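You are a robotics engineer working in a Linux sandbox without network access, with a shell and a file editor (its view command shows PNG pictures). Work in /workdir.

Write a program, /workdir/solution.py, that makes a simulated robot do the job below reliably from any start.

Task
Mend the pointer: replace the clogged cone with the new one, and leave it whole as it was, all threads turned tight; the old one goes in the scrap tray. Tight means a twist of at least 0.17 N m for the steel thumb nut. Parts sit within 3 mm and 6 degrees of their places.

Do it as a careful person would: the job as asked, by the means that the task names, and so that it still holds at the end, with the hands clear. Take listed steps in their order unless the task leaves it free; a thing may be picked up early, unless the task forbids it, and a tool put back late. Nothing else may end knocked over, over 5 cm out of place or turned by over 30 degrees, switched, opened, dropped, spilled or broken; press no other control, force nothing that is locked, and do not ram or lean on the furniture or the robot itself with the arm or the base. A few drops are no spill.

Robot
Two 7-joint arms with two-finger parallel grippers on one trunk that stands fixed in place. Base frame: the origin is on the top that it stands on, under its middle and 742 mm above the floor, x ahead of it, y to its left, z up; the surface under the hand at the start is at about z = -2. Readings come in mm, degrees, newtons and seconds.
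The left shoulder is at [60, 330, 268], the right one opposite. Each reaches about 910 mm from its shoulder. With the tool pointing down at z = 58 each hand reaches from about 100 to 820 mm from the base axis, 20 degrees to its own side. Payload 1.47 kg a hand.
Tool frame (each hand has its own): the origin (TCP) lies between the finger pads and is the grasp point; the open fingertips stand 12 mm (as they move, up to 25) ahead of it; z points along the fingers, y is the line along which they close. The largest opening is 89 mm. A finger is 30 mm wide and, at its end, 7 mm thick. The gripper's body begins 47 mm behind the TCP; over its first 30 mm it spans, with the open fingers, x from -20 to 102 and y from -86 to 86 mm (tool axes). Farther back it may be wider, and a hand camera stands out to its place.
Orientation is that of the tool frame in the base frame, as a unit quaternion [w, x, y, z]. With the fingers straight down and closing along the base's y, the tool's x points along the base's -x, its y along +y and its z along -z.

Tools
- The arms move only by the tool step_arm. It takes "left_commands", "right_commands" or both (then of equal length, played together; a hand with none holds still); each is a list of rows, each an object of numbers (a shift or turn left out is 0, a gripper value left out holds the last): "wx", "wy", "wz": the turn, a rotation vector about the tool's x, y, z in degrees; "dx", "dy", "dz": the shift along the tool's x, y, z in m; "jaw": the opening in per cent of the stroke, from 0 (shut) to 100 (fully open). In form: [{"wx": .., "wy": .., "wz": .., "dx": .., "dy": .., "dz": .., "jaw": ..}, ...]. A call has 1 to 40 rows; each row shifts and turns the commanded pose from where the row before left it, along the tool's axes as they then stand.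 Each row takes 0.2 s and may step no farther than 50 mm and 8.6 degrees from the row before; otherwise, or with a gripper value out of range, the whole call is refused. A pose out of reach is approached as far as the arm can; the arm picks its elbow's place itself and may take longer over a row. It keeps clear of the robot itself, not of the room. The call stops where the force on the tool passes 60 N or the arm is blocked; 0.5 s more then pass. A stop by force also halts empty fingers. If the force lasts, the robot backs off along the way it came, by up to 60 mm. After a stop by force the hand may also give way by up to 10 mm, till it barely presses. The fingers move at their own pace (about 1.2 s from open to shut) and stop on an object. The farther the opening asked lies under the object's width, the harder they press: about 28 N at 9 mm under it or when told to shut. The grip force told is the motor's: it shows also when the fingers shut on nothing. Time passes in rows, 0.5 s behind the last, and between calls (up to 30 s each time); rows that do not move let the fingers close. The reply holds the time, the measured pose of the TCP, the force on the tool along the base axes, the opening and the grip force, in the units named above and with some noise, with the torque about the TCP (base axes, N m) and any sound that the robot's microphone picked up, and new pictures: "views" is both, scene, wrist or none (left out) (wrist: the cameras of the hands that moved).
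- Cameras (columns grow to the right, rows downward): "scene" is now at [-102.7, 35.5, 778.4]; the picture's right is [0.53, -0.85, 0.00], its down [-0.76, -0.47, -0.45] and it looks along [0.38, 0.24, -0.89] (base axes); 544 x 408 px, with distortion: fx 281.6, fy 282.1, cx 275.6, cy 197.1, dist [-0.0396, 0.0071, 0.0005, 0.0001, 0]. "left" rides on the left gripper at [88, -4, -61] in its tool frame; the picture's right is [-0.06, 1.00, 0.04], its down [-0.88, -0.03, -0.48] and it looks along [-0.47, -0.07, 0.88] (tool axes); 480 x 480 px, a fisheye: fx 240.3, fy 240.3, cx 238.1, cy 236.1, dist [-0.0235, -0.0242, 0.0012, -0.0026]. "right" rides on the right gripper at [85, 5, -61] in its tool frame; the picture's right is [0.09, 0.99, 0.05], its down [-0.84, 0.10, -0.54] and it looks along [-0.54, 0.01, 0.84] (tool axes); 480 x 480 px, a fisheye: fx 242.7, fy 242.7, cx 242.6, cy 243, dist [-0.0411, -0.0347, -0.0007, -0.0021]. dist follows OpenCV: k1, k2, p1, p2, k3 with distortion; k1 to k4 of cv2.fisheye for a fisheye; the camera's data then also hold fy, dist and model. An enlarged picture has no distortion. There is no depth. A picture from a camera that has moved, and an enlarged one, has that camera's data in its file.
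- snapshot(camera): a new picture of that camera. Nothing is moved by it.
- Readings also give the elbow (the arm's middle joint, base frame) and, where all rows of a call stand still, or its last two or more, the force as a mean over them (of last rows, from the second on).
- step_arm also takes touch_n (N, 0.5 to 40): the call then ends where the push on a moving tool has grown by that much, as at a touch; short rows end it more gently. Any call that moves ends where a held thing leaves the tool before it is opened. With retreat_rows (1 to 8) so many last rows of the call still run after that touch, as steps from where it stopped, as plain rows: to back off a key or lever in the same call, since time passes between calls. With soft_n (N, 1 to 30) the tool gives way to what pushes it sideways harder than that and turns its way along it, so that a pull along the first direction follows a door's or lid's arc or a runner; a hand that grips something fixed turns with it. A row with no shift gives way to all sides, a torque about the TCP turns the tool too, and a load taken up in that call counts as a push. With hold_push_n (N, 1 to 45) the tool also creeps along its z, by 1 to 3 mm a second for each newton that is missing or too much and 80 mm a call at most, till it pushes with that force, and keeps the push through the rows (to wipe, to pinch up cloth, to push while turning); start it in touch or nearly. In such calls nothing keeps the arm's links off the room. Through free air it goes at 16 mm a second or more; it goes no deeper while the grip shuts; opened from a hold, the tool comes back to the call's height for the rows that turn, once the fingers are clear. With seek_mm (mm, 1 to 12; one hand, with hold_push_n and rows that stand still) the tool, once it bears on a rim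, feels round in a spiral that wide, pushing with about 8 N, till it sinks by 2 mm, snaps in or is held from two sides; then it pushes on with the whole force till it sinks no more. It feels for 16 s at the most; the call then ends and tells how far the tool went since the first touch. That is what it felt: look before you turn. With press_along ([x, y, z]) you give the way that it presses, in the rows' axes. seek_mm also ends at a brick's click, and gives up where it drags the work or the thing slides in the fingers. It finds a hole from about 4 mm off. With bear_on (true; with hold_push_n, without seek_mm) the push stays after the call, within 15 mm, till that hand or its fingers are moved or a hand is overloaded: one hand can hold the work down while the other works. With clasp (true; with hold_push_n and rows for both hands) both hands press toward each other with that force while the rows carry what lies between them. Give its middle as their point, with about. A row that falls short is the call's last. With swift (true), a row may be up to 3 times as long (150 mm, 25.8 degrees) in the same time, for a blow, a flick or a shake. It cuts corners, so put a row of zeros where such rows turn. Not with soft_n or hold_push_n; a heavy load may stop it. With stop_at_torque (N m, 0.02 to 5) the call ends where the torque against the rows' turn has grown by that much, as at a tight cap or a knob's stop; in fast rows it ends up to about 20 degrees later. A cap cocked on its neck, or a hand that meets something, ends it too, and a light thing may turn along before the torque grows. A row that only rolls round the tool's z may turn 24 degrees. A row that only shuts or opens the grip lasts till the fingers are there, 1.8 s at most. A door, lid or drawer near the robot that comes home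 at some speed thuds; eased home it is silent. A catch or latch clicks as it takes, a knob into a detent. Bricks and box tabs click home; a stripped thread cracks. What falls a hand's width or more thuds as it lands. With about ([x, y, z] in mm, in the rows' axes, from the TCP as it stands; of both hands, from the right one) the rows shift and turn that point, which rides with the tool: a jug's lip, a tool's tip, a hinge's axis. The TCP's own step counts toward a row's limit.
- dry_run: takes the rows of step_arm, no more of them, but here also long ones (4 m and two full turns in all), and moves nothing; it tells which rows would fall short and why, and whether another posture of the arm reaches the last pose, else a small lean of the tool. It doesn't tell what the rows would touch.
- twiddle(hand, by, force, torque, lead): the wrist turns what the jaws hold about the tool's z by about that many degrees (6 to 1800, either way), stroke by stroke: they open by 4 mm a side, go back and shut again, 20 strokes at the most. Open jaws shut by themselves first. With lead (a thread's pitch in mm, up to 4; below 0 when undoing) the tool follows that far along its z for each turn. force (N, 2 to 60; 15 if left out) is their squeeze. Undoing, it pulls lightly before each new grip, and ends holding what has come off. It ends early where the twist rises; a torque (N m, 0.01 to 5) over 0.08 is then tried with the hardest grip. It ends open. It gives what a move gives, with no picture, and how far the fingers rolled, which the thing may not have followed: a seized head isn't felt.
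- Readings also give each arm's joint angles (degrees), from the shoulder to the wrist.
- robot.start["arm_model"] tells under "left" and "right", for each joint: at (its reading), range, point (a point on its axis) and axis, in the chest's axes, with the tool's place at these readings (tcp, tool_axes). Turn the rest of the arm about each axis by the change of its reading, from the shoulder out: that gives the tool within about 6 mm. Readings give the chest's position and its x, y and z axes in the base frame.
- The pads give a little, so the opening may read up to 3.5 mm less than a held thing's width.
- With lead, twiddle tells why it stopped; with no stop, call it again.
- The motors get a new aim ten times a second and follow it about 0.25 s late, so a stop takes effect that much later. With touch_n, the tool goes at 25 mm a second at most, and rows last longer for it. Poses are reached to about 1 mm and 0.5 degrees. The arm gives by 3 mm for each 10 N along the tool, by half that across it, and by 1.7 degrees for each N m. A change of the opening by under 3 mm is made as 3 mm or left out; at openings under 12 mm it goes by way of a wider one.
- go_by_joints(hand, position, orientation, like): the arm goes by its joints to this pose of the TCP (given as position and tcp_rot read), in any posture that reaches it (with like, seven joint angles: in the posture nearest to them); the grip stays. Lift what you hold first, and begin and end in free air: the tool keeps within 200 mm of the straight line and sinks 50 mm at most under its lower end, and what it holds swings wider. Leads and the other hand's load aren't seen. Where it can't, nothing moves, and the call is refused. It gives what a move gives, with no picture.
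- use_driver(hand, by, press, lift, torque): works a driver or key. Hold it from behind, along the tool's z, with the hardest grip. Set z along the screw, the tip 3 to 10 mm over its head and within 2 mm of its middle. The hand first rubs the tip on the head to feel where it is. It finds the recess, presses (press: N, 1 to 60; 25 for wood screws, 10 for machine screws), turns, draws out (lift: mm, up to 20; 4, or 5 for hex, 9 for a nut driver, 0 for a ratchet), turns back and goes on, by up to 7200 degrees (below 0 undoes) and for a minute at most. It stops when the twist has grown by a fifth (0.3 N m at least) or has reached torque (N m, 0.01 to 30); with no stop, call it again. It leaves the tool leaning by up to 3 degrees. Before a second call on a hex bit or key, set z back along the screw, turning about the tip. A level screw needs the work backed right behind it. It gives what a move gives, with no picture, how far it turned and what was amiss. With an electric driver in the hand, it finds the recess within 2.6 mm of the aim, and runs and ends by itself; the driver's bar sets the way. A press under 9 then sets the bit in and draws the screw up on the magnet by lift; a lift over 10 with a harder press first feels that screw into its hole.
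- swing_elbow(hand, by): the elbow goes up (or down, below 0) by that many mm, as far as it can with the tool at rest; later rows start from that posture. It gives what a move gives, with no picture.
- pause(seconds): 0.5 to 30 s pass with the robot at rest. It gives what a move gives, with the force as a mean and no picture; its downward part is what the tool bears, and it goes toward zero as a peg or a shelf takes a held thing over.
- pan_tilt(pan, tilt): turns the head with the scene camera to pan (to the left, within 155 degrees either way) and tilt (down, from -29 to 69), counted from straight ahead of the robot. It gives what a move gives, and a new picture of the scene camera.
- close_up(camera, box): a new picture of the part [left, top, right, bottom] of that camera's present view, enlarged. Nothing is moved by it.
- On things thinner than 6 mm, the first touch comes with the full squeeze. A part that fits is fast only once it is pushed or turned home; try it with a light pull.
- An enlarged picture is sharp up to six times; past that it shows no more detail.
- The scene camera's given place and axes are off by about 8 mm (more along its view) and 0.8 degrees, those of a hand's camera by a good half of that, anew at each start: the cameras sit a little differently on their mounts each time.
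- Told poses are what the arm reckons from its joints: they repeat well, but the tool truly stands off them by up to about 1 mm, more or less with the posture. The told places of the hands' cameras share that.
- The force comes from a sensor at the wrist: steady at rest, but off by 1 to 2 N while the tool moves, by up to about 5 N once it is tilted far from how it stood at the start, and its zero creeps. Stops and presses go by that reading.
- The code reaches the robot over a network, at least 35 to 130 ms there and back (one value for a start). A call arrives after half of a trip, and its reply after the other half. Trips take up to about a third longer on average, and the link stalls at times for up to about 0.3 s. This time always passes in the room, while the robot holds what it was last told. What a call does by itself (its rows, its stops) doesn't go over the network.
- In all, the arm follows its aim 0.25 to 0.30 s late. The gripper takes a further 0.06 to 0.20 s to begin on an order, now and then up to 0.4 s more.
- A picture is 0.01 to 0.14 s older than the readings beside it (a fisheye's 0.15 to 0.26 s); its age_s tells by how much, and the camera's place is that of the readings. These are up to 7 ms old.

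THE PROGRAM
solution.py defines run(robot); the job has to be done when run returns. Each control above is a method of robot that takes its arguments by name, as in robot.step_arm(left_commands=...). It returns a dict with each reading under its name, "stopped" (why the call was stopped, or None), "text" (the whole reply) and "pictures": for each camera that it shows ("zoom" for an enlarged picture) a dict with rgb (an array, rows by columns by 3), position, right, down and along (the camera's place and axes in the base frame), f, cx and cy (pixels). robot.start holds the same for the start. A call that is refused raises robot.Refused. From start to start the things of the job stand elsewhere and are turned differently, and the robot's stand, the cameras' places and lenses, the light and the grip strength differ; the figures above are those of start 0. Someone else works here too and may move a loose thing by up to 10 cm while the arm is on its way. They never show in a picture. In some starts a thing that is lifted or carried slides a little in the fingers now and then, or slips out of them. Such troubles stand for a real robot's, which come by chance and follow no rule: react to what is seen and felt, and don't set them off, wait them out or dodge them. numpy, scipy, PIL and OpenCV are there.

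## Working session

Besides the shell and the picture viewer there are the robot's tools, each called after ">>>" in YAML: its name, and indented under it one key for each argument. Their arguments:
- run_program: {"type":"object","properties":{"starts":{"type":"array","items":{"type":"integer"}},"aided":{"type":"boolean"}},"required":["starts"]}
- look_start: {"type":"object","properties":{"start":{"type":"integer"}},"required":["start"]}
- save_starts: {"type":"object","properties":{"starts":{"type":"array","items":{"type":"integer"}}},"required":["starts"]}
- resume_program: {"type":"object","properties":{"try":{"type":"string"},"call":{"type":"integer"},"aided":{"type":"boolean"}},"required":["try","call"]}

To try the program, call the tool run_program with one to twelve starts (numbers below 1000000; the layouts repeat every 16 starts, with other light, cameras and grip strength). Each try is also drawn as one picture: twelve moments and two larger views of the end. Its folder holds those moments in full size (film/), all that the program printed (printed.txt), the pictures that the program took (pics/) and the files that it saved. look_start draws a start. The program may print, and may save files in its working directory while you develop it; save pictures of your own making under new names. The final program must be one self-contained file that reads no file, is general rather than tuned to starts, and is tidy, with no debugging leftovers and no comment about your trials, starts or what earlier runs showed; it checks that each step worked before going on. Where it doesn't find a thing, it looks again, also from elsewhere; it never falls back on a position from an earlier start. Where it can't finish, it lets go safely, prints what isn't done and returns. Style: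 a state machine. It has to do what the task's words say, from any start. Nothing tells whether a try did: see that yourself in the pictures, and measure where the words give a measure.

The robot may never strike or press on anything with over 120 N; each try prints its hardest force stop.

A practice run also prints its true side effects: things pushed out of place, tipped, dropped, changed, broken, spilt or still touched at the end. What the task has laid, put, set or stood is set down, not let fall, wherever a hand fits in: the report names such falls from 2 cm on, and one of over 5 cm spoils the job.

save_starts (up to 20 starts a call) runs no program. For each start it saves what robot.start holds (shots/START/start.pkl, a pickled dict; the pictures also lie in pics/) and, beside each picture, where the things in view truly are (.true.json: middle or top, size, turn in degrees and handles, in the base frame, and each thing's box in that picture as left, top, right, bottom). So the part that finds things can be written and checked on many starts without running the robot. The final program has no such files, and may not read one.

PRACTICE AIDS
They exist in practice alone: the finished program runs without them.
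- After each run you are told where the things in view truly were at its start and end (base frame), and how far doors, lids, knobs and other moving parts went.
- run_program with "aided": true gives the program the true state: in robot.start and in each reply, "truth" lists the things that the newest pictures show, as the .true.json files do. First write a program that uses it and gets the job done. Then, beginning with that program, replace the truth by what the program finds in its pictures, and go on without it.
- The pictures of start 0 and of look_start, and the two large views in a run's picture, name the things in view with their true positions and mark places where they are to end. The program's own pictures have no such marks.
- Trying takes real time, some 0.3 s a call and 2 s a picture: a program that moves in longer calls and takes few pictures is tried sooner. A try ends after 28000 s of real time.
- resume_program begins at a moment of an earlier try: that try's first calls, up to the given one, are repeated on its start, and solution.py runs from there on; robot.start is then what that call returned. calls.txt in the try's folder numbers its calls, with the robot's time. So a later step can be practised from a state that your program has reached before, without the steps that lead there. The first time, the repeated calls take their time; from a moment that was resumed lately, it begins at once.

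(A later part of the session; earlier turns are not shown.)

```bash
cd /workdir; ls; ls src dev; wc -l src/*.py; cat mk.sh; cat src/a_geometry.py src/b_arm.py
```

```text
dev
mk.sh
mont.py
pics
runs
shots
solution.py
src
start0
dev:
ba.py
ba2.py
collect1.py
data.py
e1.py
ed.py
l
layouts.py
lg.sh
lib0.py
opt.py
rec.py
rs.py
sh1.py
sh2.py
sh3.py
sv1.py
sv2.py
trace.py

src:
a_geometry.py
b_arm.py
c_vision.py
d_shapes.py
e_table.py
f_bench.py
g_job.py
   78 src/a_geometry.py
  179 src/b_arm.py
  324 src/c_vision.py
   21 src/d_shapes.py
   45 src/e_table.py
  332 src/f_bench.py
  433 src/g_job.py
 1412 total
#!/bin/bash
# mk.sh [final]: builds solution.py from src/, with tracing unless "final"
cd /workdir; if [ "$1" = final ]; then cat src/*.py > solution.py; else cat src/*.py dev/trace.py $@ > solution.py; fi; python3 -c "import solution" && wc -l solution.py
from collections import Counter
from enum import Enum
from functools import cached_property

import cv2
import numpy as np
from scipy import ndimage
from scipy.spatial.transform import Rotation

UP = np.array([0.0, 0.0, 1.0])


class Trouble(Exception):
    """A step did not work; the message tells what was seen or felt."""


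# ---------------------------------------------------------------- geometry

def wrap(angle):
    return (angle + 180) % 360 - 180


def heading(angle):
    """Level unit vector(s) at an azimuth in degrees."""
    a = np.radians(angle)
    return np.stack([np.cos(a), np.sin(a), 0 * a], -1)


def azimuth(v):
    return np.degrees(np.arctan2(v[..., 1], v[..., 0]))


def apart(p, q):
    """Level distance of points."""
    return np.linalg.norm(np.subtract(p, q)[..., :2], axis=-1)


def disc(radius, step):
    """Level shifts that fill a disc."""
    line = step * np.arange(-(radius // step), radius // step + 1)
    shifts = np.stack(np.meshgrid(line, line, 0.0), -1).reshape(-1, 3)
    return shifts[apart(shifts, 0) <= radius]


def at_height(p, z):
    return np.array([p[0], p[1], z], float)


def turned(degrees):
    return Rotation.from_rotvec(degrees, degrees=True).as_matrix()


def downward(yaw):
    """Tool axes with the fingers down and the camera looking toward the azimuth yaw."""
    return np.stack([-heading(yaw), heading(yaw + 90), -UP], 1)


def leaning(toward, dip):
    """Tool axes with the fingers dipping toward an azimuth and the camera to their left."""
    z = heading(toward) * np.cos(np.radians(dip)) - UP * np.sin(np.radians(dip))
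    x = heading(toward + 90)
    return np.stack([x, np.cross(z, x), z], 1)


def tip_lead(opening):
    """How far the fingertips stand ahead of the TCP; they swing on 55 mm links."""
    return np.sqrt(55 ** 2 - (opening / 2 - 8.9) ** 2) - 30.0


def hand_points(opening):
    """Points on the outside of a hand, in its tool frame."""
    half = opening / 2
    quarter = [(15, half + 7, tip_lead(opening)), (0, half + 7, tip_lead(opening)),
               (15, half + 22, -5), (15, half + 45, -26), (24, 52, -50), (37, 52, -90),
               (45, 45, -200)]
    points = [(a * x, b * y, z) for x, y, z in quarter for a in (1, -1) for b in (1, -1)]
    return np.array(points + [(x, b * y, z) for b in (1, -1)
                              for x, y, z in ((-55, 30, -87), (75, 15, -55), (110, 15, -65))])


# ---------------------------------------------------------------- arms

class Posture(Enum):
    """Joint angles of the working arm. With its wrist turned over it reaches close to its foot."""

    PLAIN = (45, -35, 0, 130, 0, 82, 90)
    CLOSE_LEFT = (55, -27, -8, 126, 174, -82, -85)
    CLOSE_RIGHT = (-59, 36, 136, 123, 155, -85, -50)

    def margin(self, reach, bearing):
        """Above zero where the tool can work in this posture."""
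        swing = np.interp(reach, (150, 230, 290, 450), (60, 100, 118, 155))
        if self is Posture.PLAIN:
            return reach - 245
        to_end = bearing - swing + 155 if self is Posture.CLOSE_LEFT else swing - 60 - bearing
        return np.minimum(to_end, 480 - reach)


class Arm:
    """One arm: keeps its readings and its commanded pose, and turns poses into rows."""

    STROKE = 89.0
    REACHES, ROLLS = (140, 155, 185), (-145, -120, -50)     # near its foot the hand turns no farther

    def __init__(self, robot, side, readings):
        self.robot, self.side, self.readings = robot, side, readings
        shoulder = robot.start["arm_model"][side]["point"][0]
        self.foot = at_height(np.add(shoulder, robot.start["chest position"]), 0)
        self.resync()

    def read(self, name):
        return np.array(self.readings[f"{self.side}_{name}"], float)

    @property
    def position(self):
        return self.read("position")

    @property
    def axes(self):
        return Rotation.from_quat(np.roll(self.read("tcp_rot"), -1)).as_matrix()

    @property
    def pose(self):
        return self.position, self.axes

    @property
    def width(self):
        return float(self.read("width"))

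    @property
    def force(self):
        return self.read("contact_force")

    @property
    def yaw(self):
        return azimuth(self.aim_axes[:, 1]) - 90

    @property
    def posture(self):
        joints = self.read("joint angles")
        if abs(joints[4]) < 90:
            return Posture.PLAIN
        return Posture.CLOSE_RIGHT if joints[2] > 20 else Posture.CLOSE_LEFT

    def polar(self, p):
        return apart(p, self.foot), azimuth(p - self.foot)

    def roll(self, p=None, yaw=None):
        """Yaw counted from the outward direction, in (-360, 0), a span the wrist can sweep."""
        if p is None:
            p, yaw = self.aim, self.yaw
        return (yaw - self.polar(p)[1]) % 360 - 360

    def resync(self):
        self.aim, self.aim_axes = self.position, self.axes

    def call(self, tool, **arguments):
        try:
            reply = getattr(self.robot, tool)(**arguments)
        except self.robot.Refused as refusal:
            raise Trouble(f"{tool} was refused: {refusal}") from None
        self.readings.update(reply)
        return reply

    def rows_to(self, p, axes=None, step=30.0, opening=None):
        """Rows for a straight move; the commanded pose advances to its end."""
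        axes = self.aim_axes if axes is None else axes
        turn = Rotation.from_matrix(self.aim_axes.T @ axes).as_rotvec(degrees=True)
        shift = p - self.aim
        turn[np.abs(turn) < 1e-6] = 0
        most = 8.2 if turn[:2].any() or apart(shift, 0) > 1e-6 or abs(shift[2]) > 0.5 else 23
        count = int(np.ceil(max(np.linalg.norm(shift) / step, np.linalg.norm(turn) / most, 1)))
        rows = []
        for i in range(count):
            local = (self.aim_axes @ turned(turn * i / count)).T @ shift / 1000
            values = np.r_[local, turn] / count
            rows.append(dict(zip(("dx", "dy", "dz", "wx", "wy", "wz"), values.tolist())))
        if opening is not None:
            rows[0].update(self.jaw_row(opening))
        self.aim, self.aim_axes = np.array(p, float), axes
        return rows

    def jaw_row(self, opening):
        return {"jaw": float(np.clip(100 * opening / self.STROKE, 0, 100))}

    def play(self, rows, **options):
        """Runs rows; returns why they were stopped, or None. Falling short is trouble."""
        for first in range(0, len(rows), 40):
            reply = self.call("step_arm", **{f"{self.side}_commands": rows[first:first + 40]},
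                              **options)
            short = "out of reach" in reply["text"]
            if short or reply["stopped"]:
                self.resync()
            if reply["stopped"]:
                return reply["stopped"]
            if short:
                raise Trouble(f"the {self.side} hand cannot reach its aim")
        return None

    def play_freely(self, rows):
        stop = self.play(rows)
        if stop:
            raise Trouble(f"the {self.side} hand was stopped: {stop}")

    def move(self, p, axes=None, step=30.0, opening=None):
        self.play_freely(self.rows_to(p, axes, step, opening) + [{}])

    def feel_to(self, p, step=2.0, force=4.0):
        """Moves until something is touched; tells whether it was. The aim stays on the line."""
        way, axes = p - self.aim, self.aim_axes
        if not self.play(self.rows_to(p, step=step), touch_n=force):
            return False
        self.aim, self.aim_axes = p + way * (way @ (self.position - p)) / (way @ way), axes
        return True

    def set_jaws(self, opening):
        self.play([self.jaw_row(opening), {}])

    def press(self, force, tare, until=lambda: False):
        """Builds up a downward push (below 0, a pull) free of side force; tells if it got there."""
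        for _ in range(8 + int(abs(force) / 4)):
            miss = self.force - tare - force * UP
            if until() or np.abs(miss).max() < 2.5:
                return True
            if self.play(self.rows_to(self.aim + np.clip(miss * (0.15, 0.15, 0.3), -2, 2))):
                return until()
        return False

    def path(self, p, yaw, step=30.0):
        """Poses that take the downward tool to a place and yaw: straight, but round the arm's foot."""
        start, roll = self.aim, self.roll()
        twist = self.roll(p, yaw) - roll
        nearest = min(self.polar(start)[0], self.polar(p)[0], 250)
        swing = wrap(self.polar(p)[1] - self.polar(start)[1])
        count = int(np.ceil(max(np.linalg.norm(p - start) / step, abs(swing + twist) / 7, 1)))
        poses = []
        for share in np.arange(1, count) / count:
            point = start + share * (p - start)
            reach, bearing = self.polar(point)
            reach = max(reach, nearest, np.interp(roll + share * twist, self.ROLLS, self.REACHES))
            poses.append((self.foot + reach * heading(bearing) + point[2] * UP,
                          downward(bearing + roll + share * twist)))
        return poses + [(p, downward(yaw))]

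    def sweep(self, p, yaw, opening=None):
        self.play_freely([row for pose in self.path(p, yaw) for row in self.rows_to(*pose, 45, opening)]
                         + [{}])

    def take_posture(self, p, yaw, joints):
        turn = np.roll(Rotation.from_matrix(downward(yaw)).as_quat(), 1)
        reply = self.call("go_by_joints", hand=self.side, position=p.tolist(),
                          orientation=turn.tolist(), like=[float(j) for j in joints])
        self.aim, self.aim_axes = p, downward(yaw)
        if reply["stopped"]:
            self.resync()
            raise Trouble(f"the {self.side} arm was stopped: {reply['stopped']}")
```

```bash
cd /workdir; cat src/g_job.py
```

```text
# ---------------------------------------------------------------- the job

State = Enum("State", "SURVEY MEASURE PLAN MAKE_ROOM PULL_HOOD UNDO_NUT LIFT_OFF PARK SCRAP FETCH "
                      "SET_ON TIGHTEN PRESS_HOOD SLIDE_BACK CHECK RECOVER GIVE_UP DONE")


class Job:
    """The state machine: each state's method does a step, checks it, and names the next state."""

    WORN, MENDED = [OLD, COLLAR, NUT, HOOD], [NEW, COLLAR, NUT, HOOD]
    TIGHT, TWIST = 0.17, 0.26       # N m: what is asked of the nut, and what is aimed at
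    STROKE = 90.0
    ROOMY = 195.0       # nearer than this to the arm's foot, the hand cannot turn

    def __init__(self, robot):
        self.bench = Bench(robot)
        self.hand, self.holder, self.eye = self.bench.hand, self.bench.holder, self.bench.eye
        self.stack = list(self.WORN)        # the parts on the base
        self.slack = 0.0        # how far the nut stands above its seat
        self.measured = self.undone = self.scrapped = self.tight = self.pressed = False
        self.home = self.tube = self.hood_yaw = self.stray = None
        self.troubles = Counter()

    def run(self):
        state = State.SURVEY
        while state is not State.DONE:
            try:
                state = getattr(self, state.name.lower())()
            except Trouble as trouble:
                print(f"{state.name}: {trouble}")
                self.troubles[state] += 1
                state = State.RECOVER if self.troubles[state] <= 1 else State.GIVE_UP

    # ------------------------------------------------ shared moves

    @property
    def pointer(self):
        return self.bench.bodies[BASE]

    def width(self, part):
        return 2 * part.radius * self.bench.size

    def grasp_height(self, part):
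        """Height of the TCP above a held part's foot."""
        return part.hold * self.bench.size + tip_lead(self.width(part))

    def seat(self, part):
        return (part.seat + (self.slack if part is NUT else 0)) * self.bench.size

    def goal(self, part):
        return self.bench.bodies[TRAY if part is OLD else BASE].place

    def wished_yaw(self):
        """With the hood in the hand: the yaw that turns its tube to the side where it was."""
        load = self.bench.load
        return self.hand.yaw - azimuth(load.axes[:, 0]) if load.shape is HOOD else None

    def straddle(self, part, thing, foot, wish=None):
        """Brings the open fingers round a part, at the height foot on a thing; returns its body."""
        bench, hand = self.bench, self.hand
        height = foot + self.grasp_height(part)
        body = bench.visit(thing, height, self.width(part) + 18, wish)
        hand.move(body.top + 45 * UP, step=15)
        if not bench.look_at(thing, 5):
            raise Trouble(f"the {thing.name} is no longer under the hand")
        body = bench.bodies[thing]
        hand.move(at_height(body.place, hand.aim[2] - 10))
        if hand.feel_to(body.place + height * UP, 5, force=5):
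            raise Trouble(f"the fingers met something on their way round the {part.name}")
        turn = bench.tube_bearing(body) - self.tube if part is HOOD and self.measured else 0
        return Body(part, body.place + foot * UP, bench.size, turned(turn * UP))

    def shut_on(self, part):
        hand = self.hand
        hand.set_jaws(self.width(part) - 12)
        if not -3.5 < hand.width - self.width(part) < 1.5:
            raise Trouble(f"the fingers shut to {hand.width:.1f} mm, which is not the {part.name}")

    def clasp(self, body):
        """Shuts the fingers on a body, and notes how it sits in them."""
        hand, part = self.hand, body.shape
        self.shut_on(part)
        across = hand.axes[:, 1]
        body = body.moved_to(body.place + across * (across @ (hand.position - body.place)))
        view = self.eye.close(body.middle, part.radius + 0.4 * part.height + 8)
        body = fit(body, [view], freedoms(1, 1, 0, 0.01))
        self.bench.bodies.pop(part, None)
        self.bench.grip = body.carried(hand.pose, Bench.TOOL)

    def check_grip(self):
        """Looks how the held part sits now; tells whether that is still fit for fine work."""
        bench, hand = self.bench, self.hand
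        body, axes = bench.load, hand.axes
        part = body.shape
        if hand.width < self.width(part) - 10:
            raise Trouble(f"the {part.name} has left the fingers")
        view = self.eye.close(body.middle - 3 * UP, part.radius + 0.4 * part.height + 10)
        places = body.place - np.arange(-5, 0.7 * (part.height - part.hold), 0.5)[:, None] * UP
        freedom = np.zeros((3, 7))
        freedom[0, :3], freedom[1, :3], freedom[2, 4:] = 0.5 * axes[:, 0], 2 * UP, 2 * axes[:, 1]
        seen = fit(body.moved_to(places[agreement(body, [view], places, 0.6).argmax()]), [view], freedom)
        drift = np.linalg.norm(view.project(seen.middle) - view.project(body.middle))
        if seen.support > 0.45 and drift > 0.4 * view.pixels_per_mm(body.middle):
            bench.grip = seen.carried(hand.pose, Bench.TOOL)
        return (seen.support > 0.45 and seen.tilt < 3 and hand.width > self.width(part) - 2.5
                and bench.grip.place[2] < self.grasp_height(part) + 5)

    def let_go(self):
        self.bench.grip = None
        self.hand.set_jaws(self.hand.width + 14)

    def set_down(self, place, floor):
        """Lowers the held part till it stands, at most floor above the table, and lets go."""
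        bench, hand = self.bench, self.hand
        target = hand.position + at_height(place, bench.z) - bench.load.place
        hand.move(at_height(target, hand.aim[2]))
        touched = hand.feel_to(target + (floor + 6) * UP, 5) or hand.feel_to(target - 6 * UP, 1.2, 3)
        body = bench.load
        if not touched or body.place[2] > bench.z + floor + 8:
            raise Trouble(f"the {body.shape.name} did not come down where it should")
        self.let_go()
        return Body(body.shape, at_height(body.place, bench.z + floor), bench.size)

    def hold_base(self):
        """Has the second hand press the base down; returns the yaw that keeps clear of it."""
        if self.holder.spot is None:
            self.bench.visit(BASE, 95, 70)
            self.holder.apply(self.bench)
        return self.holder.toward - 180

    def touch_hood(self):
        """Sets the fingertips on the hood, either side of its tube; returns the height of its top."""
        bench, hand = self.bench, self.hand
        top = bench.visit(BASE, 120, 22, self.tube).top
        tube = bench.tube_bearing(self.pointer)
        yaw = hand.yaw + wrap(2 * (tube - hand.yaw)) / 2
        hand.move(top + 55 * UP, downward(yaw), 15)
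        if not hand.feel_to(top + 5 * UP, 1.4, 3):
            raise Trouble("the hood's top is not felt where it is seen")
        return hand.position[2] - tip_lead(hand.width)

    def slide_pointer(self, place):
        """Slides the closed pointer by its hood; the hand leans, to keep off the arm's foot."""
        bench, hand, start = self.bench, self.hand, self.pointer.place
        bearing = hand.polar(start)[1]
        bench.travel(hand.foot + self.ROOMY * heading(bearing), bearing - 175, Arm.STROKE)
        above = hand.aim, hand.aim_axes
        axes = hand.aim_axes @ turned((0, -18, 0))
        offset = (self.seat(HOOD) + 52) * UP - 10 * axes[:, 2]
        hand.move(start + offset + 65 * UP, axes, 20)
        if hand.feel_to(start + offset, 5, force=6):
            raise Trouble("the fingers met something on their way round the hood")
        self.shut_on(HOOD)
        blocked = hand.feel_to(at_height(place, start[2]) + offset, 4, force=12)
        self.pointer.place = at_height(hand.position - offset, start[2])
        self.let_go()
        hand.play_freely(hand.rows_to(hand.aim + 65 * UP, step=15) + hand.rows_to(*above))
        if blocked:
            raise Trouble("the pointer does not slide")

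    def nut_pose(self, yaw):
        return (self.pointer.place + (self.seat(NUT) + self.grasp_height(NUT)) * UP), downward(yaw)

    def regrip_rows(self, yaw):
        hand, width = self.hand, self.width(NUT)
        return ([hand.jaw_row(width + 8)] + hand.rows_to(*self.nut_pose(yaw))
                + [hand.jaw_row(width - 12)])

    def turn_rows(self, yaw):
        """Rows that turn the gripped nut to a yaw and follow its thread."""
        self.slack = np.clip(self.slack + PITCH * wrap(yaw - self.hand.yaw) / 360, 0, THREAD)
        return self.hand.rows_to(*self.nut_pose(yaw))

    # ------------------------------------------------ states

    def survey(self):
        hand = self.hand
        for arm in (hand, self.holder.arm):
            arm.move(at_height(arm.aim, Bench.HIGH + 40), opening=Arm.STROKE)
        self.holder.rest()
        hand.take_posture(hand.foot + 300 * heading(-5) + (Bench.HIGH + 10) * UP, -95,
                          [5, -35, 0, 130, 0, 82, 90])
        self.bench.search(BASE, BASE.under(HOOD))
        return State.MEASURE

    def measure(self):
        """Finds the camera's mount and the pointer's size from all round, and heights by a touch."""
        bench, hand, eye = self.bench, self.hand, self.eye
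        pointer, views, sightings = self.pointer, [], []
        reach, bearing = hand.polar(pointer.place)
        centre = hand.foot + max(reach, 185) * heading(bearing)
        bench.travel(centre, bearing - 90, Arm.STROKE, z=bench.z + 230)
        for roll, z, ahead in ((-90, 230, 0), (-60, 190, -20), (-60, 145, 0), (-105, 160, 60),
                               (-105, 145, 0), (-150, 145, 0), (-150, 190, 0)):
            hand.sweep(centre + ahead * heading(bearing + roll) + (bench.z + z) * UP, bearing + roll)
            views.append(eye.close(pointer.middle, 85))
            places = pointer.place + disc(30, 2)
            sightings.append(places[agreement(pointer, views[-1:], places, 2.5).argmax()])
        mount = eye.mount.copy()
        pointer = fit(pointer.moved_to(np.median(sightings, axis=0)), views,
                      freedoms(10, 10, 10, 0.03, 0, 0, 0, 4, 4, 0, 0.5, 0.5, 0.5),
                      (9, 7, 4, 2, 1, 0.6, 0.4, 0.4), mount)
        if pointer.support < 0.6:
            raise Trouble("the views of the pointer do not agree")
        eye.mount, bench.bodies[BASE] = mount, pointer
        bench.z, bench.size = pointer.place[2], pointer.size
        bench.remap()
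        if hand.polar(pointer.place)[0] < self.ROOMY - 10:
            return State.MAKE_ROOM
        error = self.touch_hood() - pointer.top[2]
        self.tube = bench.tube_bearing(self.pointer)
        eye.mount[2] -= error
        bench.z += error
        self.pointer.place[2] = bench.z
        bench.remap()
        for thing in (NEW, TRAY):
            if not bench.recognise(thing, thing):
                bench.search(thing, thing)
        self.measured = True
        return State.PLAN

    def plan(self):
        """Names the next step from what is on the base and in the hand."""
        shape = BASE
        for part in [HOOD] if HOOD in self.stack else self.stack:
            shape = shape.under(part, self.slack if part is NUT else 0)
        self.pointer.shape = shape
        if self.stray:
            return State.GIVE_UP
        held = self.bench.grip and self.bench.grip.shape
        if held and OLD in self.stack:
            return State.PARK
        if held:
            return State.SCRAP if held is OLD else State.SET_ON
        if self.stack == self.WORN:
            return State.PULL_HOOD
        if OLD in self.stack:
            return State.LIFT_OFF if self.undone else State.UNDO_NUT
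        if NUT in self.stack and not self.tight:
            return State.TIGHTEN
        if self.stack != self.MENDED or not self.scrapped:
            return State.FETCH
        if not self.pressed:
            return State.PRESS_HOOD
        return State.CHECK if self.home is None else State.SLIDE_BACK

    def make_room(self):
        if self.home is None:
            self.home = self.pointer.place.copy()
        bearing = self.hand.polar(self.pointer.place)[1]
        self.slide_pointer(self.hand.foot + self.ROOMY * heading(bearing))
        return State.MEASURE

    def pull_hood(self):
        hand = self.hand
        wish = self.hold_base()
        body = self.straddle(HOOD, BASE, self.seat(HOOD), wish)
        self.hood_yaw, tare = hand.yaw, hand.force
        self.clasp(body)
        start = hand.position
        hand.press(-40, tare, until=lambda: hand.position[2] > start[2] + 4)
        hand.move(start + 14 * UP, step=3)
        if not self.check_grip():
            raise Trouble("the hood has slid in the fingers")
        self.stack.remove(HOOD)
        return State.PLAN

    def undo_nut(self):
        hand, middle = self.hand, self.hold_base()
        self.straddle(NUT, BASE, self.seat(NUT), middle)
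        for _ in range(13):
            rows = []
            for _ in range(3):
                rows += self.regrip_rows(middle - self.STROKE / 2)
                rows += self.turn_rows(middle + self.STROKE / 2)
            hand.play_freely(rows)
            if self.slack > 0.8 * THREAD and not hand.feel_to(hand.aim + 3.5 * UP, 1, force=5):
                self.slack = THREAD
                hand.play_freely(hand.rows_to(*self.nut_pose(hand.yaw), 1))
                self.let_go()
                self.undone = True
                self.holder.withdraw()
                return State.PLAN
        raise Trouble("the nut does not come off")

    def lift_off(self):
        hand, part = self.hand, self.stack[-1]
        self.bench.suit_posture(self.pointer.place, self.goal(part))
        self.clasp(self.straddle(part, BASE, self.seat(part)))
        if hand.feel_to(hand.aim + ((SPINDLE - 1) * self.bench.size - self.seat(part)) * UP, 4, 8):
            self.undone = part is not NUT
            raise Trouble(f"the {part.name} sticks on the spindle")
        if not self.check_grip():
            raise Trouble(f"the {part.name} has slid in the fingers")
        self.stack.remove(part)
        return State.PLAN

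    def park(self):
        bench, part = self.bench, self.bench.grip.shape
        spot = bench.parking_spot(part)
        yaw, _ = bench.best_yaw(spot + self.grasp_height(part) * UP, self.width(part) + 18,
                                wish=self.wished_yaw())
        bench.travel(spot, yaw)
        self.check_grip()
        bench.bodies[part] = self.set_down(spot, 0)
        bench.rise()
        if not bench.look_at(part, 10):
            raise Trouble(f"the {part.name} is not seen standing where it was set")
        return State.PLAN

    def scrap(self):
        bench = self.bench
        tray = bench.visit(TRAY, 32, self.width(OLD) + 14, ahead=20)
        self.check_grip()
        self.set_down(tray.place, 4)
        self.scrapped = True
        return State.PLAN

    def fetch(self):
        part = self.MENDED[len(self.stack)] if self.scrapped else OLD
        self.bench.suit_posture(self.bench.bodies[part].place, self.goal(part))
        wish = None
        if part is HOOD:
            hood = self.bench.visit(HOOD, self.grasp_height(HOOD), self.width(HOOD) + 18)
            wish = self.hood_yaw + self.bench.tube_bearing(hood) - self.tube
        self.clasp(self.straddle(part, part, 0, wish))
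        return State.PLAN

    def set_on(self):
        bench, hand, part = self.bench, self.hand, self.bench.grip.shape
        wish = self.wished_yaw()
        bench.visit(BASE, self.seat(part) + self.grasp_height(part), self.width(part) + 14, wish, 30)
        if not self.check_grip() or (wish is not None and abs(wrap(wish - hand.yaw)) > 2.5):
            return State.PARK
        if not bench.look_at(BASE, 5):
            raise Trouble("the pointer is no longer under the hand")
        guide = NUT if part is HOOD else TIP
        guide = Body(guide, self.pointer.point(guide.seat * UP), bench.size)
        guide = fit(guide, [self.eye.close(guide.middle, 20, bench.load)], freedoms(0.5, 0.5),
                    (1, 0.5, 0.3))
        start = guide.top + 3 * UP - hand.aim_axes @ bench.grip.place
        drop = guide.top[2] + 3 - bench.z - self.seat(part)
        for shift in [0, *1.5 * heading(np.arange(0, 360, 60)), *3 * heading(np.arange(0, 360, 36))]:
            hand.move(start + shift, step=15)
            if not (hand.feel_to(hand.aim - 9 * UP, 1.2, 11)
                    or hand.feel_to(hand.aim - (drop - 5) * UP, 2, 8)):
                raise Trouble(f"the {part.name} does not come to rest on the pointer")
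            self.check_grip()
            if bench.load.place[2] < bench.z + self.seat(part) + 3:
                self.let_go()
                self.stack.append(part)
                return State.PLAN
            hand.move(start + shift, step=5)
        raise Trouble(f"the {part.name} does not go on")

    def tighten(self):
        hand, middle = self.hand, self.hold_base()
        first, last = middle + self.STROKE / 2, middle - self.STROKE / 2
        if np.linalg.norm(hand.position - self.nut_pose(middle)[0]) > 5:
            self.straddle(NUT, BASE, self.seat(NUT), middle)
        for _ in range(40):
            hand.play_freely(self.regrip_rows(first))
            if hand.play(self.turn_rows(last), stop_at_torque=0.09):
                break
        else:
            raise Trouble("the nut does not come to its seat")
        self.slack, twists = 0.0, []
        hand.play_freely(self.regrip_rows(first))
        for yaw in np.arange(first, last, -3.0):
            hand.play_freely(self.turn_rows(yaw - 3))
            twists.append(hand.read("torque")[2])
            if len(twists) > 2 and np.mean(twists[-3:]) > self.TWIST:
                break
        twist = np.mean(twists[-3:])
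        self.let_go()
        if twist < self.TIGHT + 0.02:
            raise Trouble(f"the nut takes only {twist:.2f} N m")
        print(f"The nut is tightened with {twist:.2f} N m.")
        self.tight = True
        self.bench.rise()
        self.holder.withdraw()
        return State.PLAN

    def press_hood(self):
        hand = self.hand
        self.touch_hood()
        tare, start = hand.force, hand.position
        hand.press(45, tare)
        hand.move(start + 3 * UP, step=4)
        hand.feel_to(start - 8 * UP, 1.2, 3)
        gap = hand.position[2] - tip_lead(hand.width) - self.pointer.top[2]
        if gap > 0.7:
            raise Trouble(f"the hood stands {gap:.1f} mm above its seat")
        self.pressed = True
        return State.PLAN

    def slide_back(self):
        self.slide_pointer(self.home)
        self.home = None
        return State.PLAN

    def check(self):
        self.bench.rise(Bench.HIGH - 60)
        print("The pointer is mended, and the clogged cone is in the scrap tray.")
        return State.DONE

    def recover(self):
        """Gets both hands free again, and looks where things are now."""
        bench, hand = self.bench, self.hand
        load = bench.load
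        if load and hand.width < self.width(load.shape) - 10:
            bench.grip = None
            if load.shape not in self.stack:
                self.stray = load
        elif load and load.shape in self.stack:
            hand.feel_to(hand.aim - 70 * UP, 2.5, force=6)
            bench.grip = None
        if not bench.grip:
            hand.set_jaws(hand.width + (22 if load else 4))
        hand.move(hand.aim + 20 * UP, downward(hand.yaw), 10)
        bench.rise()
        self.holder.withdraw()
        return State.PLAN if self.measured else State.SURVEY

    def give_up(self):
        print("Not done.")
        return State.DONE


def run(robot):
    Job(robot).run()
```

```bash
cd /workdir; cat src/f_bench.py
```

```text
class Eye:
    """The camera on the working hand."""

    def __init__(self, arm):
        self.arm, self.mount = arm, np.zeros(6)
        self.first = View(arm.robot.start["pictures"][arm.side], arm.pose)

    def view(self, picture, load):
        place, axes = self.arm.pose
        view = View(picture, (place, axes))
        view.correct(self.mount)
        half, tip = self.arm.width / 2, tip_lead(self.arm.width) + 2
        for side in (1, -1):
            finger = [(x, side * (half + y), z) for x in (-17, 17)
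                      for y, z in ((-1.5, tip), (12, tip), (-1.5, -45), (55, -30))]
            view.hide(place + finger @ axes.T)
        if load is not None:
            view.hide(load.changed(np.array([0, 0, 0, 0.08])).surface)
        return view

    def wide(self, load=None):
        """A whole picture; load is a held body that is in the way."""
        side = self.arm.side
        return self.view(self.arm.call("snapshot", camera=side)["pictures"][side], load)

    def close(self, point, reach, load=None):
        """An enlarged picture of what lies within reach of a point."""
        (place, axes), (first_place, first_axes) = self.arm.pose, self.first.tool
        point = first_place + first_axes @ axes.T @ (point - place)
        self.first.correct(self.mount)
        frame = np.array(self.first.clear.shape[::-1])
        half = np.clip(reach * self.first.pixels_per_mm(point), frame.min() / 12, frame.min() / 3)
        middle = np.clip(self.first.project(point), half, frame - half)
        box = [int(edge) for edge in np.r_[middle - half, middle + half]]
        return self.view(self.arm.call("close_up", camera=self.arm.side, box=box)["pictures"]["zoom"],
                         load)


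# ---------------------------------------------------------------- getting about and looking

class Bench:
    """Where things are, and how the working hand gets to them and finds them."""

    TOOL = np.zeros(3), np.eye(3)
    LOW, HIGH = 40.0, 335.0         # over the small things, and over everything on the table

    def __init__(self, robot):
        readings = dict(robot.start)
        self.hand = Arm(robot, "left", readings)
        self.holder = Holder(Arm(robot, "right", readings))
        self.eye = Eye(self.hand)
        self.table, self.z, self.size = None, 0.0, 1.0
        self.bodies = {}        # what stands on the table
        self.grip = None        # the held body, in the tool's frame

    @property
    def load(self):
        return self.grip and self.grip.carried(self.TOOL, self.hand.pose)

    def overhang(self):
        """How far the fingers or their load reach below the TCP."""
        return max(25, self.grip.surface[:, 2].max()) if self.grip else 25

    def clearance(self, points, but=None):
        """The least gap between the points (last axes) and the things, the walls and the arm's post."""
        table, height = self.table, points[..., 2] - self.z
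        gaps = [table.at(table.to_wall, points) + 10,
                np.maximum(table.at(table.to_tall, points) + height / 3, height - 300),
                apart(points, self.hand.foot) - 75]
        for thing, body in self.bodies.items():
            if thing is not but:
                girth = body.shape.girth(np.clip(height - 10, 6, body.shape.height - 6))
                top = body.top[2] + body.shape.crest
                gaps.append(np.maximum(apart(points, body.place) - girth, points[..., 2] - top))
        return np.min(gaps, axis=(0, -1))

    def best_yaw(self, p, opening, but=None, wish=None):
        """The yaw nearest to the wish that leaves the hand room at p, and that room."""
        reach, bearing = self.hand.polar(p)
        yaws = bearing + np.arange(-170, np.interp(reach, Arm.REACHES, Arm.ROLLS))
        points = p + np.array([hand_points(opening) @ downward(yaw).T for yaw in yaws])
        gaps = self.clearance(points, but)
        best = np.argmax(np.minimum(gaps, 18) - 0.1 * abs(wrap(yaws - (wish or bearing - 100))))
        return yaws[best], gaps[best]

    def free_spots(self, part, near):
        """Bare places for a part that suit the arm as it is, the nearest first."""
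        hand, table = self.hand, self.table
        spots = table.cells[::3, ::3][table.room[::3, ::3] > part.radius + 20]
        for thing, body in self.bodies.items():
            distance = 120 if {HOOD, BASE, TRAY} & {part, thing} else 68
            spots = spots[apart(spots, body.place) > distance]
        reach, bearing = hand.polar(spots)
        wrists = spots + 130 * heading(bearing - 25) + 220 * UP
        spots = spots[(hand.posture.margin(reach, bearing) > 12) & (reach > 185) & (reach < 450)
                      & (self.clearance(wrists[:, None]) > 15) & ~self.holder.in_the_way(spots)]
        return spots[np.argsort(apart(spots, near))]

    def parking_spot(self, part):
        for spot in self.free_spots(part, self.bodies[BASE].place):
            if self.best_yaw(spot + (part.hold + 23) * UP, 2 * part.radius + 18)[1] > 14:
                return spot
        raise Trouble(f"no free place is seen for the {part.name}")

    def rise(self, z=None):
        """Lifts the hand straight up, by default till it clears the pointer."""
        z = self.z + 130 + self.overhang() if z is None else z
        if self.hand.aim[2] < z - 1:
            self.hand.move(at_height(self.hand.aim, z), step=20)

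    def suit_posture(self, *places):
        """Changes the arm's posture if the places need it."""
        def margin(posture):
            return posture.margin(*self.hand.polar(np.array(places))).min()

        if margin(self.hand.posture) < 0:
            self.change_posture(max(Posture, key=margin))

    def change_posture(self, posture):
        hand = self.hand

        def station(kind):
            return hand.foot + (300 if kind is Posture.PLAIN else 230) * heading(-45) + 330 * UP

        if posture is not hand.posture:
            self.holder.withdraw()
            self.rise(330)
            hand.sweep(station(hand.posture), -135)
            hand.take_posture(station(posture), -135, posture.value)

    def carry(self, p, yaw):
        """Takes the load over a place, nowhere higher than it has to be."""
        hand = self.hand
        sag = (0, 0, self.grip.shape.height - self.grip.shape.hold - 8)      # as far as it might slide
        outside = np.vstack([hand_points(hand.width), self.grip.surface, self.grip.surface + sag])
        heights = self.z + self.overhang() + np.arange(self.LOW, 170, 5)
        poses, least = [(hand.aim, hand.aim_axes)] * 3 + hand.path(p, yaw, 20), []
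        for point, axes in poses:
            points = at_height(point, 0) + outside @ axes.T + heights[:, None, None] * UP
            least.append(heights[np.minimum(self.clearance(points), 12).argmax()])
        rows = []
        for (point, axes), z in zip(poses, ndimage.maximum_filter1d(least, 3)):
            rows += hand.rows_to(at_height(point, z), axes, 25)
        hand.play_freely(rows + [{}])

    def travel(self, p, yaw, opening=None, ahead=0.0, z=None):
        """Takes the hand over a place, or some way ahead of it."""
        hand = self.hand
        self.suit_posture(p)
        if self.holder.in_the_way(p):
            self.holder.withdraw()
        p = p + ahead * heading(yaw)
        if self.grip:
            self.carry(p, yaw)
            return
        self.rise()
        z = self.z + 155 if z is None else z
        if hand.aim[2] > z + 60:
            hand.sweep(at_height(p, z + 60), yaw, opening)
        hand.sweep(at_height(p, z), yaw, opening)

    def survey(self, bearings):
        """Maps the table from high above, at some bearings from the arm's foot."""
        hand, views = self.hand, []
        self.holder.withdraw()
        self.rise(self.HIGH)
        for bearing in bearings:
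            p, yaw = hand.foot + 300 * heading(bearing) + self.HIGH * UP, bearing - 90
            if bearing < 15 or self.clearance(p + hand_points(89) @ downward(yaw).T) > 60:
                hand.sweep(p, yaw)
                views.append(self.eye.wide(self.load))
        self.table = Table(views, self.z)

    def remap(self):
        """Draws the map anew once the camera's mount and the table's height are better known."""
        for view in self.table.views:
            view.correct(self.eye.mount)
        self.table = Table(self.table.views, self.z)

    def recognise(self, thing, shape):
        """Picks a thing out on the map; tells whether it is there."""
        table = self.table
        reach = apart(table.cells, self.hand.foot)
        places = table.cells[(table.room < 10) & (table.room > -shape.radius - 30)
                             & (table.to_wall > 10) & (reach > 100) & (reach < 620)
                             & (apart(table.cells, 0) > 100)]
        for other, body in self.bodies.items():
            if other is not thing:
                places = places[apart(places, body.place) > 0.6 * (shape.radius + body.shape.radius)]
        trials = [Body(shape, places[0], self.size, turned(yaw * UP))
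                  for yaw in (range(0, 180, 10) if thing is TRAY else [0])]
        scores = np.array([table.likeness(trial, places) for trial in trials])
        if thing is NEW:
            scores *= table.blueness(places[:, None] + shape.ring(-7) + 25 * UP) < -0.4
        trial, place = np.unravel_index(scores.argmax(), scores.shape)
        if scores.max() < (0.3 if thing is NEW else 0.5):
            return False
        self.bodies[thing] = trials[trial].moved_to(places[place])
        return True

    def search(self, thing, shape):
        """Looks for a thing all over the table, if need be from more and more places."""
        for bearings in ((12, -22, -56), (-70, -40, -5, 30), (50, 12, -22, -56, -80)):
            self.survey(bearings)
            if self.recognise(thing, shape):
                return
        raise Trouble(f"the {thing.name} is not found")

    def look_at(self, thing, spread):
        """Measures a thing near its expected place; tells whether it is there."""
        body = self.bodies[thing]
        extent = np.hypot(body.shape.radius, 0.4 * body.shape.height) + spread
        self.view = view = self.eye.close(body.middle, 1.1 * extent, self.load)
        slack = 3.0 if thing is TRAY else 1.0
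        places = body.place + disc(spread, slack)
        scores = agreement(body, [view], places, slack)
        body = body.moved_to(places[scores.argmax()])
        if thing is TRAY:
            body = fit(body, [view], freedoms(4, 4, 0, 0.03, 0, 0, 5), (8, 5, 3, 3))
        else:
            body = fit(body, [view], freedoms(2, 2))
        if min(scores.max(), body.support) < 0.45:
            return False
        self.bodies[thing] = body
        return True

    def visit(self, thing, height, opening, wish=None, ahead=0.0):
        """Hovers over a thing, wherever it has got to, turned for work at a height above it."""
        for _ in range(3):
            body = self.bodies[thing]
            yaw, _ = self.best_yaw(body.place + height * UP, opening, thing, wish)
            self.travel(body.place, yaw, opening, ahead)
            if self.look_at(thing, 15):
                return self.bodies[thing]
            self.search(thing, body.shape)
        raise Trouble(f"the {thing.name} is not recognised from near by")

    def tube_bearing(self, body):
        """The side of the hood's top on which its tube stands, in the last close picture."""
        bearings = np.arange(0, 360, 1.5)
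        places = body.top + TUBE_OFFSET * self.size * heading(bearings)
        return bearings[agreement(Body(TUBE, body.top, self.size), [self.view], places, 1.0).argmax()]


class Holder:
    """The second hand, whose shut fingertips press on the flange of the pointer's base."""

    DIP, PUSH = 45.0, 32.0

    def __init__(self, arm):
        self.arm, self.spot, self.toward, self.bearing = arm, None, None, False
        self.home = arm.foot + 300 * heading(10) + Bench.HIGH * UP

    @property
    def way(self):
        """The way to push: the leaning arm yields unevenly, which makes the force upright."""
        return -UP * np.cos(np.radians(19)) - heading(self.toward) * np.sin(np.radians(19))

    def rest(self):
        self.arm.take_posture(self.home, -50, [10, -35, 0, 130, 0, 82, -120])

    def in_the_way(self, points):
        if self.spot is None:
            return np.zeros(np.shape(points)[:-1], bool)
        along, across = ((points - self.spot) @ heading(self.toward + turn) for turn in (0, 90))
        return (along < -30) & (np.abs(across - 30) < 170)

    def pose(self, pointer, toward, radius, lift):
        """The tool's pose with its fingertips at a radius, and lifted off the flange."""
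        axes = leaning(toward, self.DIP)
        tips = pointer.point(FLANGE * UP) - radius * heading(toward) + (lift + 3.7) * UP
        return tips - tip_lead(0) * axes[:, 2], axes

    def choose_side(self, bench):
        """A direction that suits both arms and keeps the hand off the things around."""
        pointer, table = bench.bodies[BASE], bench.table
        natural, bearing = self.arm.polar(pointer.place)[1], bench.hand.polar(pointer.place)[1]
        low, high = (-135, -75) if bench.hand.posture is Posture.PLAIN else (-125, -90)

        def cost(toward):
            p, axes = self.pose(pointer, toward, 33, 0)
            points = p + hand_points(20)[8:] @ axes.T
            low_points = points[points[:, 2] < bench.z + 45]
            gap = min(bench.clearance(points, BASE),
                      table.at(table.room, low_points[apart(low_points, pointer.place) > 85]).min())
            roll = toward - 180 - bearing
            return (abs(toward - natural) + 3 * abs(roll - np.clip(roll, low, high))
                    + 2 * np.clip(8 - gap, 0, 16)
                    + 10 * max(110 - apart(points, bench.hand.foot).min(), 0))

        return min(natural + np.arange(-35, 36, 5), key=cost)

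    def apply(self, bench):
        if self.spot is not None:
            return
        arm, pointer = self.arm, bench.bodies[BASE]
        self.spot, self.toward = pointer.place, self.choose_side(bench)
        wall = HOOD.radius * pointer.size

        def at(radius, lift):
            return self.pose(pointer, self.toward, wall + radius, lift)[0]

        axes = leaning(self.toward, self.DIP)
        arm.resync()
        arm.play_freely(arm.rows_to(at(60, 220), axes, opening=0))
        arm.move(at(20, 35), step=20)
        arm.resync()
        tare = arm.force
        if arm.feel_to(at(10, 4), 5, force=6):
            raise Trouble("the holding hand met something above the base")
        # Brushing the hood and drawing back leaves the fingertips on the narrow flat of the flange.
        arm.play_freely(arm.rows_to(at(1.5, 4), step=2) + [{}, {}] + arm.rows_to(at(3.3, 4)))
        if not arm.feel_to(at(3.3, -5), 1):
            raise Trouble("the holding hand does not feel the base")
        self.bearing = True
        arm.play([{}] * 15, hold_push_n=self.PUSH, press_along=(self.way @ axes).tolist(), bear_on=True)
        if (arm.force - tare)[2] < 0.7 * self.PUSH:
            raise Trouble("the holding hand has no firm purchase on the base")

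    def withdraw(self):
        if self.spot is None:
            return
        arm = self.arm
        if self.bearing:
            arm.move(arm.aim - 35 * self.way, step=5)
            self.bearing = False
        arm.resync()
        arm.play_freely(arm.rows_to(at_height(arm.aim - 50 * heading(self.toward), 260), step=20)
                        + arm.rows_to(self.home, downward(-50)))
        self.spot = None
```

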